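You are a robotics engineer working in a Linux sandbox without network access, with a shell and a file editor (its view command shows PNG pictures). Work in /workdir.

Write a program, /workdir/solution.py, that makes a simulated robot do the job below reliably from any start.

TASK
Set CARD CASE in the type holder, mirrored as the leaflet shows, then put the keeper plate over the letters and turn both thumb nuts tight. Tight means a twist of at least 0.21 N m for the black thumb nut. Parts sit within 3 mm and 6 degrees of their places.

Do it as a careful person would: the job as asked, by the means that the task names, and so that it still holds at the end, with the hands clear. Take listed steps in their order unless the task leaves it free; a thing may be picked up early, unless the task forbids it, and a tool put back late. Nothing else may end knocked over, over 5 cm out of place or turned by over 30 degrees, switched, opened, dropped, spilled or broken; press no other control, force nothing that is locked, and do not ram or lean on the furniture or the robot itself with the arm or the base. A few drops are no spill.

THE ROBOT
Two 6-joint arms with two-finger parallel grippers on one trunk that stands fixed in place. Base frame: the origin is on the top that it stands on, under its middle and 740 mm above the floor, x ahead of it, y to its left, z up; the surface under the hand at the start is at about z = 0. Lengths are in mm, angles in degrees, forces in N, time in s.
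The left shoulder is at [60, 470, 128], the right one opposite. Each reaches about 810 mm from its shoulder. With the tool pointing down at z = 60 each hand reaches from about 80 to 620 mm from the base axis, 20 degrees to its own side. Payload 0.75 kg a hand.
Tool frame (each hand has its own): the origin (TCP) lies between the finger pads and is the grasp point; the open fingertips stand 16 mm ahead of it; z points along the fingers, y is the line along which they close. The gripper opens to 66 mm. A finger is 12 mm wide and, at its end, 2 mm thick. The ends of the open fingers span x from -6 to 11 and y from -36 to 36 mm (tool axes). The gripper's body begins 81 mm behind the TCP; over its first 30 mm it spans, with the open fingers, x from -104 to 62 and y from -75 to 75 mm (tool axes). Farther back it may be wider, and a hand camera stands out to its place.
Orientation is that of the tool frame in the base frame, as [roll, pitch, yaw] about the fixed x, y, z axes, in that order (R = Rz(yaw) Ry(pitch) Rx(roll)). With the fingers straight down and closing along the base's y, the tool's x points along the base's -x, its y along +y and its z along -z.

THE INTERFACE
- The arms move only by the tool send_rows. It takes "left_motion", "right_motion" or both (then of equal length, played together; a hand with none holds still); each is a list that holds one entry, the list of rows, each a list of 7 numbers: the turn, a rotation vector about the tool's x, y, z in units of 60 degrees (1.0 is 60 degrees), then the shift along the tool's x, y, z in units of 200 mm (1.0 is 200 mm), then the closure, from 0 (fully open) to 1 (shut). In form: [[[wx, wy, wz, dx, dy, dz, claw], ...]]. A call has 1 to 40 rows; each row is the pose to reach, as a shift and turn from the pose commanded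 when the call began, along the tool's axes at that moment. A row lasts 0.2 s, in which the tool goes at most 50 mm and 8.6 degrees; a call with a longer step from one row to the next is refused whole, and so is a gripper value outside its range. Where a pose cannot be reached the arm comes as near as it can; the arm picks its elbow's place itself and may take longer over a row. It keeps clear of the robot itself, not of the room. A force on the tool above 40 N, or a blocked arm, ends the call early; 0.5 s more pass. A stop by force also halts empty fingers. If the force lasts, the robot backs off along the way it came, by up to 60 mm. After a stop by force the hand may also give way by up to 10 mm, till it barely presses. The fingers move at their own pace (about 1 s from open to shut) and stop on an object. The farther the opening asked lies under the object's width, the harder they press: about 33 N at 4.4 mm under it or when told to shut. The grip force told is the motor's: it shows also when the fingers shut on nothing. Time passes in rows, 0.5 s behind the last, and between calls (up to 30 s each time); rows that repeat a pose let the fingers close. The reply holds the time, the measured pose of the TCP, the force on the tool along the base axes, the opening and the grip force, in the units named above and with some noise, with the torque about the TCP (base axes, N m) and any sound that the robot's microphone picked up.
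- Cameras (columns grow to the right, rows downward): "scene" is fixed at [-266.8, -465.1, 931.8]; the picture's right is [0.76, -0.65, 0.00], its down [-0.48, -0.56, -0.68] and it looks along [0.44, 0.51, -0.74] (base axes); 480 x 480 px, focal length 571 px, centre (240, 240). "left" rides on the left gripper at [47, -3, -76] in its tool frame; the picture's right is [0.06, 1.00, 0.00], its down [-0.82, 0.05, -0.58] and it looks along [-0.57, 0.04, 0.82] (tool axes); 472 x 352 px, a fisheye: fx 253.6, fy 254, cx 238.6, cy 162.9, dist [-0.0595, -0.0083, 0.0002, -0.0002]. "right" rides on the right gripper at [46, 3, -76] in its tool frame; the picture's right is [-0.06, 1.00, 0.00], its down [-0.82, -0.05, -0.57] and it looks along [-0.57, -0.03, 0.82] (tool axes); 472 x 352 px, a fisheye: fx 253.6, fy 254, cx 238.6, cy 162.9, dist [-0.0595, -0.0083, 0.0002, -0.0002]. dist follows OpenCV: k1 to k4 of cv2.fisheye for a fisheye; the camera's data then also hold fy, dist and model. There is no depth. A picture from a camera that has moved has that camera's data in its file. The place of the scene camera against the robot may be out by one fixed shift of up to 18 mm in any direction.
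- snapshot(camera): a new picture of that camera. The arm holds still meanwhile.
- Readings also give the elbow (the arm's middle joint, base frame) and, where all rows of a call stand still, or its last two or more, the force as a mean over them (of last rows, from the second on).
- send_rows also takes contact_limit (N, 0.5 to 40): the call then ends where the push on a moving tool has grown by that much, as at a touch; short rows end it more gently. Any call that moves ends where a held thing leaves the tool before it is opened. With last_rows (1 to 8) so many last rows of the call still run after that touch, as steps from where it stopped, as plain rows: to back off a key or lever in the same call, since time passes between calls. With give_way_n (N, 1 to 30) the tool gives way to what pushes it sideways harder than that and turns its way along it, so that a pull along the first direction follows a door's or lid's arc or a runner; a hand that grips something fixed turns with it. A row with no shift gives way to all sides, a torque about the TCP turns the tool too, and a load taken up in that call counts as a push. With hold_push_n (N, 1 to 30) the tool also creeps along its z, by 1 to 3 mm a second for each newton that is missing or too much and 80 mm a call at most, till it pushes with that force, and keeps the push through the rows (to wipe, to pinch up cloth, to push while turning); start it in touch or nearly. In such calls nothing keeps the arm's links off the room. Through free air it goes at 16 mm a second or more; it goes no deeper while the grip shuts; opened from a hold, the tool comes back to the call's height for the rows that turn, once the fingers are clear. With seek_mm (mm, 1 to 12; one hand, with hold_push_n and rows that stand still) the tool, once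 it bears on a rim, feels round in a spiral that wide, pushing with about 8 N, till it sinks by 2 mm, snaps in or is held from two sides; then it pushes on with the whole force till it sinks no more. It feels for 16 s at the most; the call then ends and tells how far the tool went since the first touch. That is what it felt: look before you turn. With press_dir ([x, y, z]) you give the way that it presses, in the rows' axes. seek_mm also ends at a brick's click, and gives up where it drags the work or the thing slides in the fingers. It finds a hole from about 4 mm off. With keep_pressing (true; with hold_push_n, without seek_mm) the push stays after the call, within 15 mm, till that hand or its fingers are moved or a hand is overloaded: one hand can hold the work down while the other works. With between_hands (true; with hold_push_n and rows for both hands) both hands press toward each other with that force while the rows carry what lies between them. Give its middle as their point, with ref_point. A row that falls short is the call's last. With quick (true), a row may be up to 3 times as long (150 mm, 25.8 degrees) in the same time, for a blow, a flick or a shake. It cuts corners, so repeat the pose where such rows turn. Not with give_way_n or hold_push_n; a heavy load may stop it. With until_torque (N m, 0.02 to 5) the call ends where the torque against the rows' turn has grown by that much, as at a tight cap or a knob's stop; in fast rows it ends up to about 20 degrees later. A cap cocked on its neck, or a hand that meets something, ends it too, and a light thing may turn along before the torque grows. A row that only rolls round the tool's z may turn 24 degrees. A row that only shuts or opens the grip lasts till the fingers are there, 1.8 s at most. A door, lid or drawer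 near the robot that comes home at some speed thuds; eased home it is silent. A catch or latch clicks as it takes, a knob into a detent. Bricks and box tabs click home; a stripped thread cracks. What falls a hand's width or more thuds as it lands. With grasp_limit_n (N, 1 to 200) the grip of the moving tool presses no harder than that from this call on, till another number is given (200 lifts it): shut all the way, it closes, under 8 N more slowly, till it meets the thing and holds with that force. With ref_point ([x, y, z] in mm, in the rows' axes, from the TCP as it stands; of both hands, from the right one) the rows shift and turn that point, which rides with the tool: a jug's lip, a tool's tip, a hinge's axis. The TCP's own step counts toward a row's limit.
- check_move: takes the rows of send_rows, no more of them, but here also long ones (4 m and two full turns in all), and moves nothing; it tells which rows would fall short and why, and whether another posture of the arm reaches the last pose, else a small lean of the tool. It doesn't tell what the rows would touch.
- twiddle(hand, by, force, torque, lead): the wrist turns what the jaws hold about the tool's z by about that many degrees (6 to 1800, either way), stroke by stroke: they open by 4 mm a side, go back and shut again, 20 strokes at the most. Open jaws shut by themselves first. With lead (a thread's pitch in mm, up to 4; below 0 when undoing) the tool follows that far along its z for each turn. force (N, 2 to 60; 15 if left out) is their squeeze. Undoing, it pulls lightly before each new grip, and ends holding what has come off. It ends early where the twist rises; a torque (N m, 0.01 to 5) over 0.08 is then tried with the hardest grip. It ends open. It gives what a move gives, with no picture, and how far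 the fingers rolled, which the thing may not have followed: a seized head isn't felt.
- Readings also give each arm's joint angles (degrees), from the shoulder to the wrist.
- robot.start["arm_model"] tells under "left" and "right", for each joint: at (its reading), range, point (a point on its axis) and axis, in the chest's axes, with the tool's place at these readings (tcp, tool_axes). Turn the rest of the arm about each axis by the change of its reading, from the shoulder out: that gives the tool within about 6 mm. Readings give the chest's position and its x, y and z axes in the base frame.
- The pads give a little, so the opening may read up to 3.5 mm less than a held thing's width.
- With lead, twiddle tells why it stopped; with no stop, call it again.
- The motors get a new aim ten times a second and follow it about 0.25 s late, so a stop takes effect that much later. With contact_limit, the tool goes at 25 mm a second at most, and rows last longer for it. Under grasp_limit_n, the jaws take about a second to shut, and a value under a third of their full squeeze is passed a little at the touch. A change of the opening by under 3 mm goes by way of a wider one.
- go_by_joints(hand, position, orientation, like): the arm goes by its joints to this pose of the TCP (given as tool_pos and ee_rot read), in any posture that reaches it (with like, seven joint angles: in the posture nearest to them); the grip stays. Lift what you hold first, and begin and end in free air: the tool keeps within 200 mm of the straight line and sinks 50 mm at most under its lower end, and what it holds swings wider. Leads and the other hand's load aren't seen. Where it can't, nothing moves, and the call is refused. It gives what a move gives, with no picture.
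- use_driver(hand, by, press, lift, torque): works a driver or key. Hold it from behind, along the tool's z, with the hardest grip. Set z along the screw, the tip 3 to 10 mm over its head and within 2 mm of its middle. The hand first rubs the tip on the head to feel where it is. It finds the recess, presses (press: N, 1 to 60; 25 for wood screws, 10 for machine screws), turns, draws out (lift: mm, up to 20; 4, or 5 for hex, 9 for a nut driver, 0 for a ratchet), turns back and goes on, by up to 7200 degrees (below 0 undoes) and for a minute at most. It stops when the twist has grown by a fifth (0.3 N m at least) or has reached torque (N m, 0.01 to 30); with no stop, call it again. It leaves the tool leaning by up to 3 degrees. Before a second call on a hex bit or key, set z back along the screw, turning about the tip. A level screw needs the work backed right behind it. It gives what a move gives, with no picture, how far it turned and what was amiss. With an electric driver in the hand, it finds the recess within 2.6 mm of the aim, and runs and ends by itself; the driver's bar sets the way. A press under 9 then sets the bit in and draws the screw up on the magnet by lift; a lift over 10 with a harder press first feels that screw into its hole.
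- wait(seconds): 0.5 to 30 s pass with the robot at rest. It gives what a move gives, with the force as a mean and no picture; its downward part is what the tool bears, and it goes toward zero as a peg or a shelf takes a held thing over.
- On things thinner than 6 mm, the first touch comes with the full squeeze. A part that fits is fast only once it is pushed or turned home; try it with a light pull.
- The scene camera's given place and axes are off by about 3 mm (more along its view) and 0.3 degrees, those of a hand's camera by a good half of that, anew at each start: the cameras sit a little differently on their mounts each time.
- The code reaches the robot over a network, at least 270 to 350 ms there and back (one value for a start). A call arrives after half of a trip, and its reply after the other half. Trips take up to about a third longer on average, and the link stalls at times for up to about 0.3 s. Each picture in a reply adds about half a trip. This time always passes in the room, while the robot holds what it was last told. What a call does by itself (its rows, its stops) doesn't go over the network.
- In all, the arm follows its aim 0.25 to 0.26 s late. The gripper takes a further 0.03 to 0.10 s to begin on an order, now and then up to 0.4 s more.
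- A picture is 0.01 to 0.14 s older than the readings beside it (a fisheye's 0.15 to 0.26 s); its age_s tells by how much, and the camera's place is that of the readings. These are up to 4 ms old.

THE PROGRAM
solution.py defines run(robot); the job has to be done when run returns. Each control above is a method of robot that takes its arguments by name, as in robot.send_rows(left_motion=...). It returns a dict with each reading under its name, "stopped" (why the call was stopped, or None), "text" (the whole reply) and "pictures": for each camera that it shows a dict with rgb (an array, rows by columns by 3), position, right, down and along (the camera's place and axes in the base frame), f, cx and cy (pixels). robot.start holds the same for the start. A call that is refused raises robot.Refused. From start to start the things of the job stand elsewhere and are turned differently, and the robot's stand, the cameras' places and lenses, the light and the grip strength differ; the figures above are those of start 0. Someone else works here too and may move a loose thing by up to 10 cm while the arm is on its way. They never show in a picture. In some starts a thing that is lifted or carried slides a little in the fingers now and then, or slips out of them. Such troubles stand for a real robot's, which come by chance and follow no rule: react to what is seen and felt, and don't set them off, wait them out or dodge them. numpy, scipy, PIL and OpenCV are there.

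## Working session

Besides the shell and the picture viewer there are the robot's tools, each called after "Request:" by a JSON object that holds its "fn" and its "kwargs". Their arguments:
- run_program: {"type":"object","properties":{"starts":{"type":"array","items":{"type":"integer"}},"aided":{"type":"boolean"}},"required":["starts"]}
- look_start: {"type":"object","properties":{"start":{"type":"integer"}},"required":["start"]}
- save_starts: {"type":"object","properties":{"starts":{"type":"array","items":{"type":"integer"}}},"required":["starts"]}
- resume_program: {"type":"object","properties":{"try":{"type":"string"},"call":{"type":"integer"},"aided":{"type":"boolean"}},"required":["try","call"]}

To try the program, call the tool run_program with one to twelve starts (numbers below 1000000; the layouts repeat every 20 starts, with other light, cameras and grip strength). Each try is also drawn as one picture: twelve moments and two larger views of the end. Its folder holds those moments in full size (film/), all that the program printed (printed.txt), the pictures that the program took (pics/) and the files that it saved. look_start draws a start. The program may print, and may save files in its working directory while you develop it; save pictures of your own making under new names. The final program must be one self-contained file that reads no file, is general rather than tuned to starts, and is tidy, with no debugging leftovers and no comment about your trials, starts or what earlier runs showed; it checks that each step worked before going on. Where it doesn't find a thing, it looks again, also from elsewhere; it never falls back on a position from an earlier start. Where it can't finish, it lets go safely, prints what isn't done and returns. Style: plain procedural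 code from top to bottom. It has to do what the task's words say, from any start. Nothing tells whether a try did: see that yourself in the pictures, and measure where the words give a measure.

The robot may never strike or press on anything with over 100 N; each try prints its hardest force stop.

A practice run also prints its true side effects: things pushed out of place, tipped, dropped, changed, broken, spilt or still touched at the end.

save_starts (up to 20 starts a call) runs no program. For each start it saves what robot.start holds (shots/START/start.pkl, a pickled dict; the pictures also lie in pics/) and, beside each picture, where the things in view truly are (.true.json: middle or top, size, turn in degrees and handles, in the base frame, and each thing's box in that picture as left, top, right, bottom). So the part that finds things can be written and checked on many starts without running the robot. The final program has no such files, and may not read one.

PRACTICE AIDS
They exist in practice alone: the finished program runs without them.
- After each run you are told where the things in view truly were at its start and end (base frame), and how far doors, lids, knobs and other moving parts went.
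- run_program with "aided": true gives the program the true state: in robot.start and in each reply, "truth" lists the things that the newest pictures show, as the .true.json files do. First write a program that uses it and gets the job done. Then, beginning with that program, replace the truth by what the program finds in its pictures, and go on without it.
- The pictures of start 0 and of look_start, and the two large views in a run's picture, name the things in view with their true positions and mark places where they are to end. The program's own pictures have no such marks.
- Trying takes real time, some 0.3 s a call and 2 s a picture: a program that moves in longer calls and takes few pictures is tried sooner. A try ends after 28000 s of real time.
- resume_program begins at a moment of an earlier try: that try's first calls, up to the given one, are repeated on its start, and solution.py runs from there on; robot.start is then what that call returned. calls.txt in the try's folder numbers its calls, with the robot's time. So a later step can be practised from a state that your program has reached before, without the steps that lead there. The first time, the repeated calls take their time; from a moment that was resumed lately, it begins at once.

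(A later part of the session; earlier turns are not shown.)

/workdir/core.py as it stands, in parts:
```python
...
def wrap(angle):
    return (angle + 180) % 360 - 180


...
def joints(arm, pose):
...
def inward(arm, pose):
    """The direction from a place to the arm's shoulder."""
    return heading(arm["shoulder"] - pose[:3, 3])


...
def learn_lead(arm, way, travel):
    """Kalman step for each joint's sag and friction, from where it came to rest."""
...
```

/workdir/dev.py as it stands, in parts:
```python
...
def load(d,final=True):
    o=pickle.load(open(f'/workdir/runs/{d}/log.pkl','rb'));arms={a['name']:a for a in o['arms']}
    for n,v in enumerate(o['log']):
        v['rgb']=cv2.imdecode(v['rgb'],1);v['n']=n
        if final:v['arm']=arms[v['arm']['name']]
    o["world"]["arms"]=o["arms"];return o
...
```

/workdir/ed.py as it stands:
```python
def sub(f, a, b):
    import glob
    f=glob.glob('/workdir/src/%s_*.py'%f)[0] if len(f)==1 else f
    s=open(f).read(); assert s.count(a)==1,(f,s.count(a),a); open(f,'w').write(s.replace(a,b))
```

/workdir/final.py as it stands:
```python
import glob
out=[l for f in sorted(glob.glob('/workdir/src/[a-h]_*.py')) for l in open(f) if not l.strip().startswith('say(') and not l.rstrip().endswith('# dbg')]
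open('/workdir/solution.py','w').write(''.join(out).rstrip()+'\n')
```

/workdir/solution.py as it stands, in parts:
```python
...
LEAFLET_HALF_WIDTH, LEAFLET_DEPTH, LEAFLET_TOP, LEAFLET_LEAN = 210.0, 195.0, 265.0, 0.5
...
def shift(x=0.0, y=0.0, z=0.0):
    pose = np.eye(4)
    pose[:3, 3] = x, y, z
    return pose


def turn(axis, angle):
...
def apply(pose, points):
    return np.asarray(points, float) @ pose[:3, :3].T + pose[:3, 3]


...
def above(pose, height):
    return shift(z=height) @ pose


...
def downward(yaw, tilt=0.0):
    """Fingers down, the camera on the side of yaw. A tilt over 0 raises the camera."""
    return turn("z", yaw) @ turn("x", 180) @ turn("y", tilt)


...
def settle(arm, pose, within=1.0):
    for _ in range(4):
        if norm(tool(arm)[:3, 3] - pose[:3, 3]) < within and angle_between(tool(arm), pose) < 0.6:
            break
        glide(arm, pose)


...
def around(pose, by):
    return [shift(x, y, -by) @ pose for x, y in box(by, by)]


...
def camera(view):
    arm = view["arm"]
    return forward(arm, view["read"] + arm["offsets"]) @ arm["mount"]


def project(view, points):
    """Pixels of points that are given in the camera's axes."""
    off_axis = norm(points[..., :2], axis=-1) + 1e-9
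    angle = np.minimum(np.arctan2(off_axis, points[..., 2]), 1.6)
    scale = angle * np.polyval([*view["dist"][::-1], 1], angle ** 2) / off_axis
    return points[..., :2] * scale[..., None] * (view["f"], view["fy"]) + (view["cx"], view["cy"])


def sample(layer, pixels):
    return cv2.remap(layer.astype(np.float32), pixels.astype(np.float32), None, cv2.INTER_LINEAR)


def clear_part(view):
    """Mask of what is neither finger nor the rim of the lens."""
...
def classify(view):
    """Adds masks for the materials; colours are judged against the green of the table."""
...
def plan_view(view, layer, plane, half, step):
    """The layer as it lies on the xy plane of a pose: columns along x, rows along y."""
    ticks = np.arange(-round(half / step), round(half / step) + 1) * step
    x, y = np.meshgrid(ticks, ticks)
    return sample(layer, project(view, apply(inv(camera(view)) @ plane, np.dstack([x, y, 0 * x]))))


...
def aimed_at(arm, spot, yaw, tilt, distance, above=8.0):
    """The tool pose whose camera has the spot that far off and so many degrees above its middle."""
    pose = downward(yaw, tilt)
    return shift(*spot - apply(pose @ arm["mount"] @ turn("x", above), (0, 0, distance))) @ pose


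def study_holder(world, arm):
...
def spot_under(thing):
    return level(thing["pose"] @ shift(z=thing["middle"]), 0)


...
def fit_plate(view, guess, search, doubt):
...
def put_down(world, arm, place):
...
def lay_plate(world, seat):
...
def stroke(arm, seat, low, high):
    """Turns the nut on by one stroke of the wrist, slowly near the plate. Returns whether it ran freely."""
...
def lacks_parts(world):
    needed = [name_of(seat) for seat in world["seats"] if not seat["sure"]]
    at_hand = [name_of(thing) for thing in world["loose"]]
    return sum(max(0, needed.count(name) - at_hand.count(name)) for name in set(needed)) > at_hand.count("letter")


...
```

```bash
cd /workdir && python3 - <<'E'
from ed import sub
sub('g','''back = -2 - attempt % 3 if seat["last"] else 5''','''back = ((-2, -3, -4, -2) if seat["last"] else (7, 9, 5, 7))[attempt]''')
sub('d','''def aimed_at(arm, spot, yaw, tilt, distance, above=8.0):
    """The tool pose whose camera has the spot that far off and so many degrees above its middle."""
    pose = downward(yaw, tilt)
    return shift(*spot - apply(pose @ arm["mount"] @ turn("x", above), (0, 0, distance))) @ pose''','''def aimed_at(arm, spot, yaw, tilt, distance):
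    """The tool pose whose camera has the spot that far off, a little above its middle."""
    pose = downward(yaw, tilt)
    return shift(*spot - apply(pose @ arm["mount"] @ turn("x", 8), (0, 0, distance))) @ pose''')
sub('g','''        if twists[-1:] > [0.15] or not stroke(arm, seat, low, high):''','''        seated = twists and twists[-1] > 0.15
        if seated or not stroke(arm, seat, low, high):''')
sub('h','''def run(robot):''','''def worth_trying(reasons):
    """Whether to go on after these setbacks: not after very many, nor after five alike in a row."""
    return len(reasons) < 5 or (len(reasons) < 20 and len(set(reasons[-5:])) > 1)


def run(robot):''')
sub('h','''    while len(reasons) < 20 and reasons[-5:] != reasons[-1:] * 5 or not reasons:''','''    while worth_trying(reasons):''')
sub('h','''def lacks_parts(world):
''','''def lacks_parts(world):
    """Whether more parts are missing than there are blocks whose letter can't be read yet."""
''')
sub('h',"""or 'anything'}""","""or 'the whole job'}""")
sub('g','''def lay_plate(world, seat):
''','''def lay_plate(world, seat):
    """Lowers the plate over both studs till it lies on the holder."""
''')
sub('f','''def put_down(world, arm, place):
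''','''def put_down(world, arm, place):
    """Sets the held thing on the table and notes how it lies there."""
''')
sub('b','''def settle(arm, pose, within=1.0):
''','''def settle(arm, pose, within=1.0):
    """Corrects the aim till the tool rests at the pose."""
''')
sub('d','''def study_holder(world, arm):
''','''def study_holder(world, arm):
    """Calibrates the arm by looking at the holder from several sides."""
''')
sub('e','''def spot_under(thing):
''','''def spot_under(thing):
    """The upright pose on the table under the thing's middle."""
''')
sub('b','''def around(pose, by):
''','''def around(pose, by):
    """Poses a little beside and below this one."""
''')
E
python3 final.py && wc -l solution.py && awk 'length>116' solution.py | wc -l; grep -nE "say|dbg|print|pickle|open\(|truth|start [0-9]" solution.py; python3 -m pyflakes solution.py 2>&1 | head; python3 - <<'E'
import ast,re,collections
src=open('/workdir/solution.py').read(); t=ast.parse(src)
loads=collections.Counter(n.id for n in ast.walk(t) if isinstance(n,ast.Name) and isinstance(n.ctx,ast.Load))
top=[]
for n in t.body:
    if isinstance(n,(ast.FunctionDef,ast.ClassDef)): top.append(n.name)
    elif isinstance(n,ast.Assign): top+=[m.id for m in ast.walk(n) if isinstance(m,ast.Name) and isinstance(m.ctx,ast.Store) and m.id.isupper()]
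    elif isinstance(n,(ast.Import,ast.ImportFrom)): top+=[a.asname or a.name for a in n.names]
print('unused top',[x for x in top if not loads[x]])
for f in ast.walk(t):
    if isinstance(f,ast.FunctionDef):
        l={n.id for n in ast.walk(f) if isinstance(n,ast.Name) and isinstance(n.ctx,ast.Load)}
        s={n.id for n in ast.walk(f) if isinstance(n,ast.Name) and isinstance(n.ctx,ast.Store)}|{a.arg for a in f.args.args}
        if s-l-{'_'}: print(f.name,'unused',s-l-{'_'})
        sh=s&set(top)
        if sh: print(f.name,'shadows',sh)
keys=collections.Counter(re.findall(r'"([a-z_]+)"',src))
print([k for k,v in keys.items() if v==1])
E
```

```text
1700 solution.py
0
1694:        print(f"Not done: {', '.join(missing) or 'the whole job'}. Reason: {reasons[-1]}.")
1700:    print(f"The hands are not clear. Reason: {reasons[-1]}.")
python3.13: No module named pyflakes
unused top ['wrap', 'run']
learn_lead shadows {'travel'}
route shadows {'roll'}
clear_part shadows {'outline'}
['_tool_pos', 'xyz', '_ee_rot', '_gripper_width', '_motion', 'stopped', 'position', 'down', 'along', 'dist', 'f', 'fy', 'lm', '_torque', 'left']
```

Request:
{"fn": "look_start", "kwargs": {"start": 122}}

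```text
clock: 0.0
left_tool_pos: [331.6, 121.1, 221.0]
left_ee_rot: [179.1, -0.8, 179.7]
left_wrist_force: [0.4, -0.7, 0.0]
left_torque: [0.02, -0.01, 0.03]
left_gripper_width: 66.0
left_grasp_force: 0.1
left_joint angles: [52.1, 17.6, 0.0, 67.7, 0.1, 96.0, 51.8]
left_elbow: [151.1, 354.1, 396.0]
right_tool_pos: [324.2, -136.6, 221.3]
right_ee_rot: [-179.1, -0.8, -179.5]
right_wrist_force: [0.2, 0.2, 0.2]
right_torque: [0.0, 0.01, 0.0]
right_gripper_width: 66.0
right_grasp_force: 0.0
right_joint angles: [51.6, 13.9, 0.0, 73.0, 0.1, 94.3, 51.0]
right_elbow: [141.0, -368.1, 405.0]
chest position: [0.0, 0.1, 128.1]
chest axes: [[1.0, 0.0, 0.0], [0.0, 1.0, 0.0], [0.0, 0.0, 1.0]]
pictures: runs/022_start122/pics/000_scene.png, runs/022_start122/pics/000_right.png, runs/022_start122/pics/000_left.png
```

View /workdir/runs/021_start122/film.png

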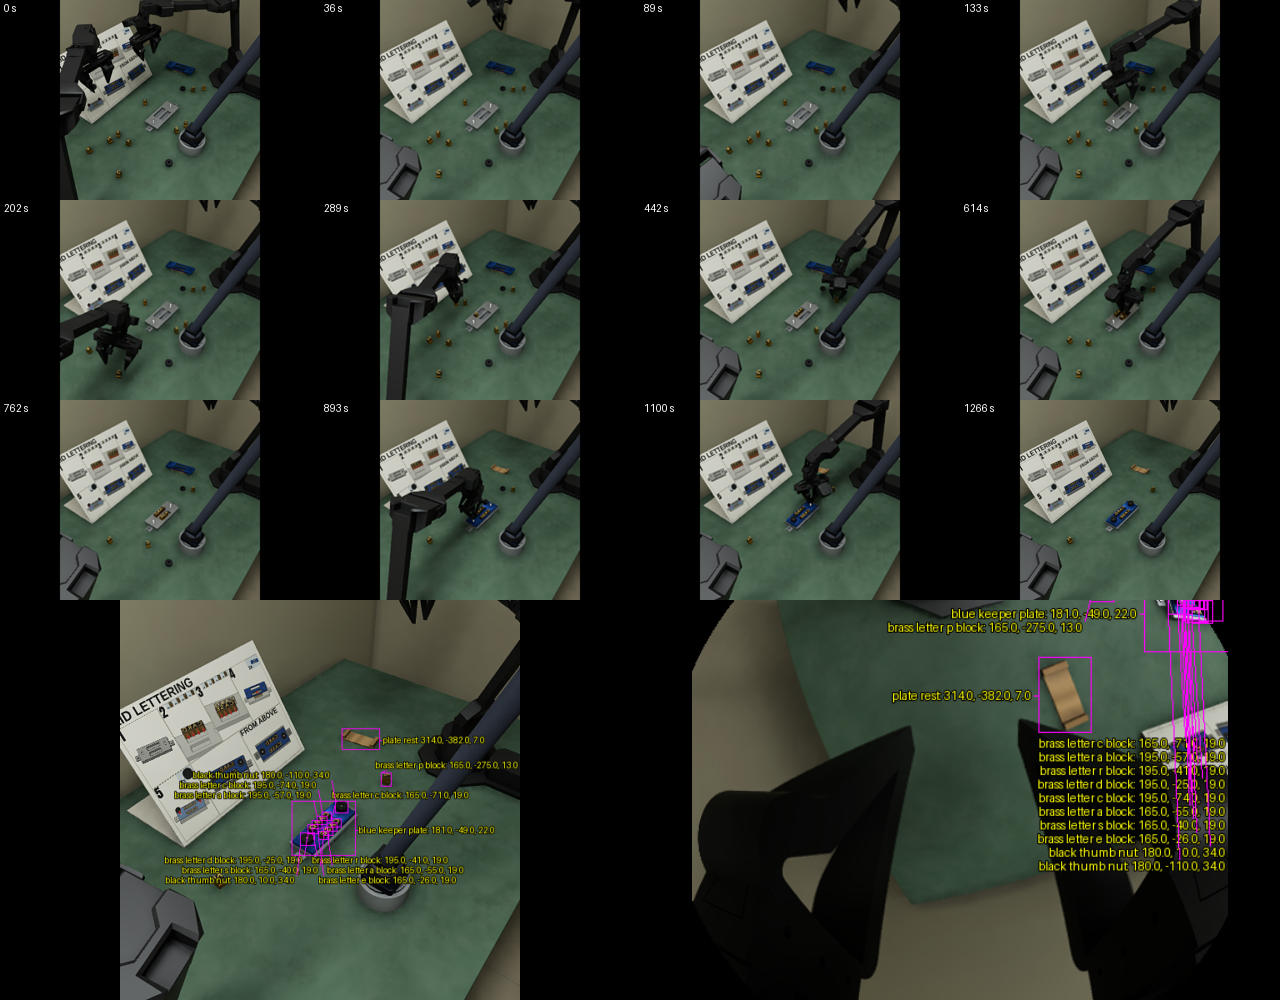

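```bash
cd /workdir && python3 - <<'E'
from ed import sub
sub('a','''def wrap(angle):
    return (angle + 180) % 360 - 180


''','')
sub('b','def learn_lead(arm, way, travel):','def learn_lead(arm, way, distance):')
sub('b','0.02 + 0.002 * travel, 0.01 + 0.0003 * travel','0.02 + 0.002 * distance, 0.01 + 0.0003 * distance')
sub('b','''            roll = (1 - t) * joints(arm, start)[5] + t * joints(arm, goal)[5]
            between.append(spot @ downward(inward(arm, spot) - roll * dice.uniform(0.5, 1)))''','''            wrist = (1 - t) * joints(arm, start)[5] + t * joints(arm, goal)[5]
            between.append(spot @ downward(inward(arm, spot) - wrist * dice.uniform(0.5, 1)))''')
sub('c','''        outline = np.vstack([pixels, (edge, pixels[-1, 1] - 15), (edge, height)]).astype(np.int32)
        cv2.fillPoly(mask, [outline], 0)
        cv2.polylines(mask, [outline], True, 0, 5)''','''        finger = np.vstack([pixels, (edge, pixels[-1, 1] - 15), (edge, height)]).astype(np.int32)
        cv2.fillPoly(mask, [finger], 0)
        cv2.polylines(mask, [finger], True, 0, 5)''')
E
grep -n "wrap" src/*.py | head; python3 final.py; python3 -c "import solution"; ls runs/021_start122/film | head -20
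```

```text
00_0s.png
01_36s.png
02_89s.png
03_133s.png
04_202s.png
05_289s.png
06_442s.png
07_614s.png
08_762s.png
09_893s.png
10_1100s.png
11_1266s.png
```

```bash
cd /workdir && python3 - <<'E'
import pickle,cv2,numpy as np
from solution import *
D=pickle.load(open('runs/021_start122/log.pkl','rb')); L=D['log']; w=D['world']
for l in L: l['rgb']=cv2.imdecode(l['rgb'],1)
# leaflet face plane: columns to the robot's right, rows downward
a=np.degrees(np.arctan(LEAFLET_LEAN))
def face(y,z): return w['leaflet']@shift(LEAFLET_LEAN*z,y,z)@turn('y',a-90)@turn('z',-90)@turn('x',180)
P=face(-125,60)
def sc(l):
    c=camera(l); p=apply(inv(c),P[:3,3]); px=project(l,p[None])[0]
    ok=60<px[0]<410 and 30<px[1]<150 and p[2]>0
    return norm(p) if ok else 1e9
l=min(L,key=sc); print(sc(l))
A=plan_view(l,l['rgb'],P,90,0.36)
l2=[l for l in L if 'check_rows' in l['by']][-2]
H=w['holder']@shift(z=32)@turn('z',-90)@turn('x',180)
B=plan_view(l2,l2['rgb'],H,90,0.36); C=plan_view(L[-1],L[-1]['rgb'],H,90,0.36)
cv2.imwrite('cmp.png',np.clip(np.hstack([A,B*1.3,C*1.5]),0,255)[...,::-1].astype(np.uint8))
E
```

```text
401.36738710939125
```

View /workdir/cmp.png

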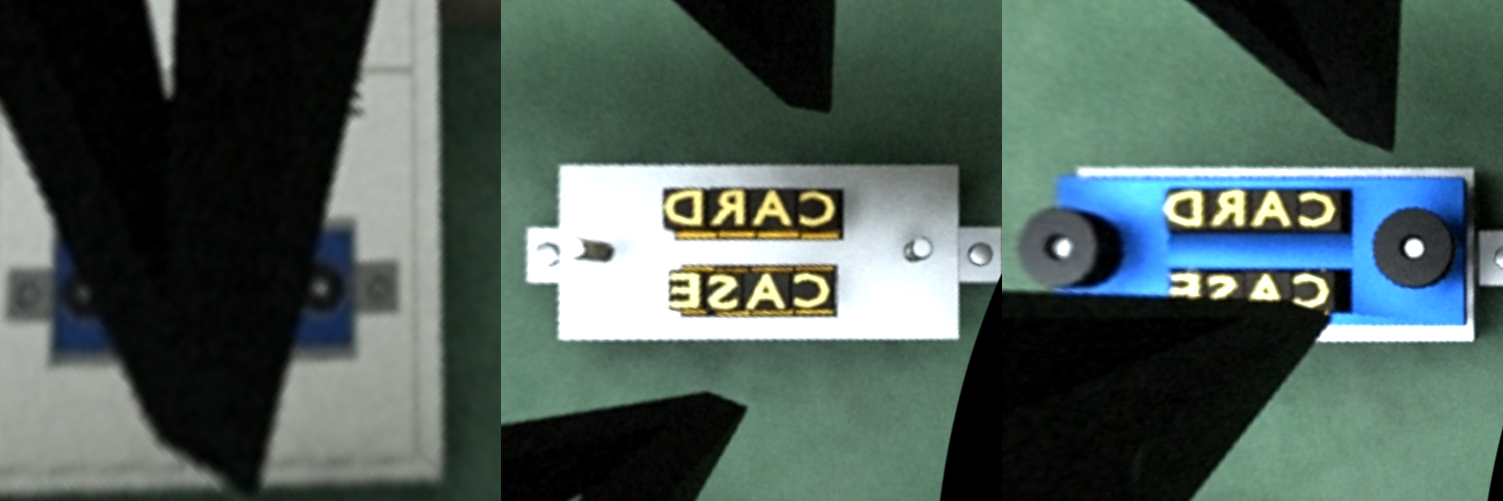

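```bash
cd /workdir && python3 - <<'E'
import pickle,cv2,glob,numpy as np
from solution import *
a=np.degrees(np.arctan(LEAFLET_LEAN)); out=[]
for f in sorted(glob.glob('runs/02[01]_start1[01]*/log.pkl')):
    D=pickle.load(open(f,'rb')); L=D['log']; w=D['world']
    P=w['leaflet']@shift(LEAFLET_LEAN*48,-107,48)@turn('y',a-90)@turn('z',-90)@turn('x',180)
    def sc(l):
        c=camera(l); p=apply(inv(c)@P,[(0,0,0),(35,22,0),(-35,22,0),(35,-22,0),(-35,-22,0)]); px=project(l,p)
        l2=dict(l,rgb=np.zeros((352,472,3)))
        ok=sample(clear_part(l2),px[None]).min()>0.9 and p[0,2]>0
        cos=abs(P[:3,2]@(c[:3,3]-P[:3,3]))/norm(p[0])
        return norm(p[0])/cos if ok else 1e9
    l=min(L,key=sc); l['rgb']=cv2.imdecode(l['rgb'],1)
    A=plan_view(l,l['rgb'],P,75,0.5)[60:240]; out.append(A*230/np.percentile(A,97))
cv2.imwrite('cmp.png',np.clip(np.vstack([np.hstack(out[i:i+4]) for i in range(0,20,4)]),0,255)[...,::-1].astype(np.uint8))
E
```

```text
(no output)
```

View /workdir/cmp.png

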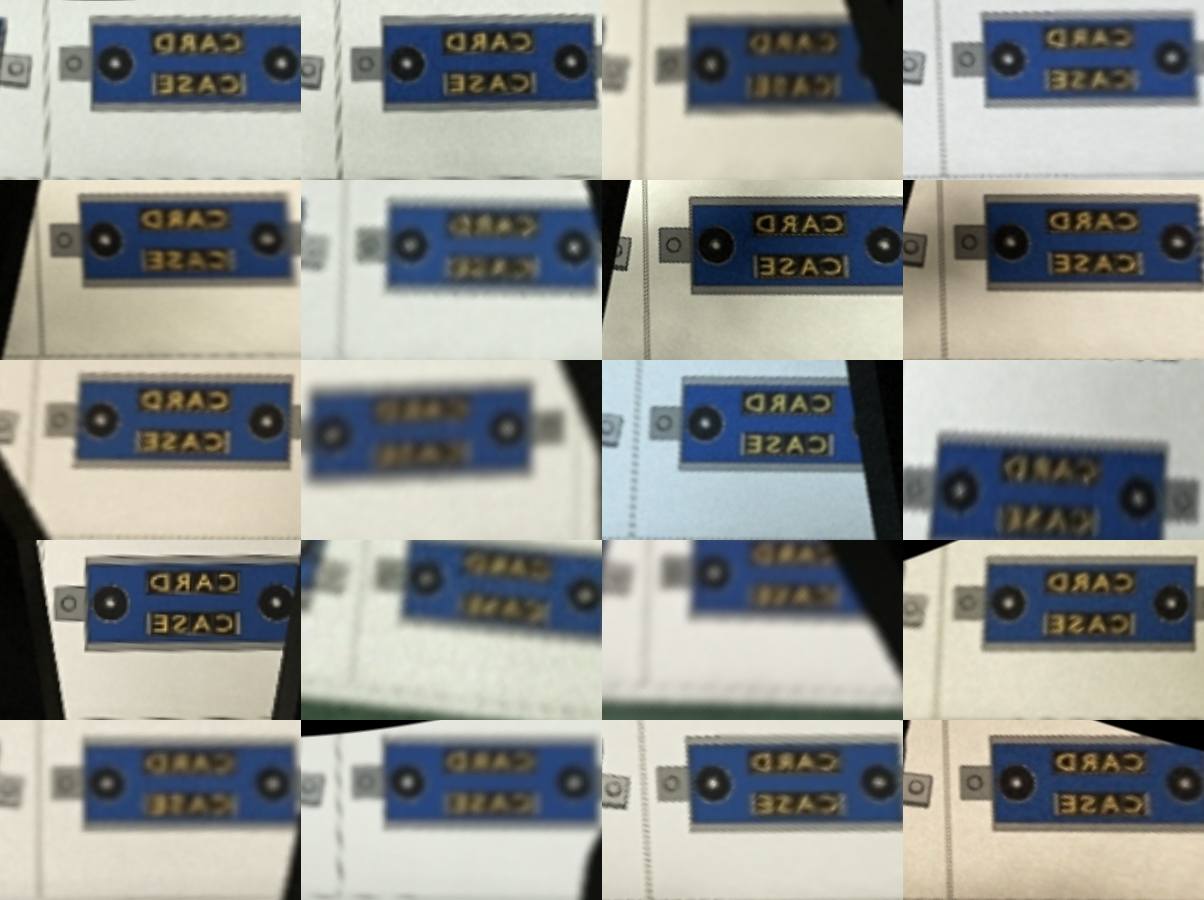

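```bash
cd /workdir && python3 - <<'E'
import pickle,cv2,glob,numpy as np
from solution import *
S=0;N=0;n=0
for f in sorted(glob.glob('runs/02[01]_start1*/log.pkl')):
    D=pickle.load(open(f,'rb')); L=D['log']; w=D['world']
    rest=w['fixed'][1]['pose']
    if rest[0,1]<0: rest=rest@turn('z',180)
    for l in [l for l in L if 'lay_plate' in l['by'] and 'pick' in l['by']][:1]+[l for l in L if 'examine' in l['by']][:1]:
        l=dict(l,rgb=cv2.imdecode(l['rgb'],1)); classify(l)
        p,s=fit_plate(l,above(rest,14),25,(4,4,6,4,4,3))
        if s<0.6: continue
        T=p@shift(z=8)@turn('z',90)
        A=plan_view(l,l['rgb'],T,85,0.25); M=plan_view(l,l['clear'],T,85,0.25)[...,None]
        S=S+A*M;N=N+M;n+=1
A=(S/np.maximum(N,1))[200:481]; print(n)
B=A[::-1,::-1]
cv2.imwrite('cmp.png',np.clip(np.vstack([A*1.3,B*1.3,128+(A-B)*2]),0,255)[...,::-1].astype(np.uint8))
E
```

```text
48
```

View /workdir/cmp.png

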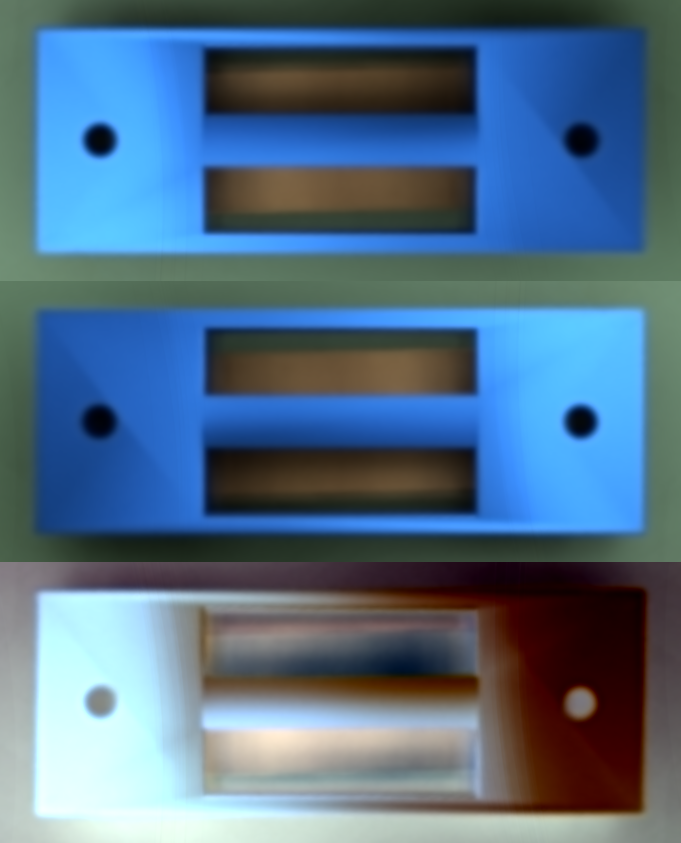

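```bash
cd /workdir && python3 final.py && cp -r src src_v5 && cp solution.py solution_v5.py && md5sum solution.py && grep -cE "say\(|dbg|pickle" solution.py
```

```text
153792a291545f5a599db26d7a330eb8  solution.py
0
```

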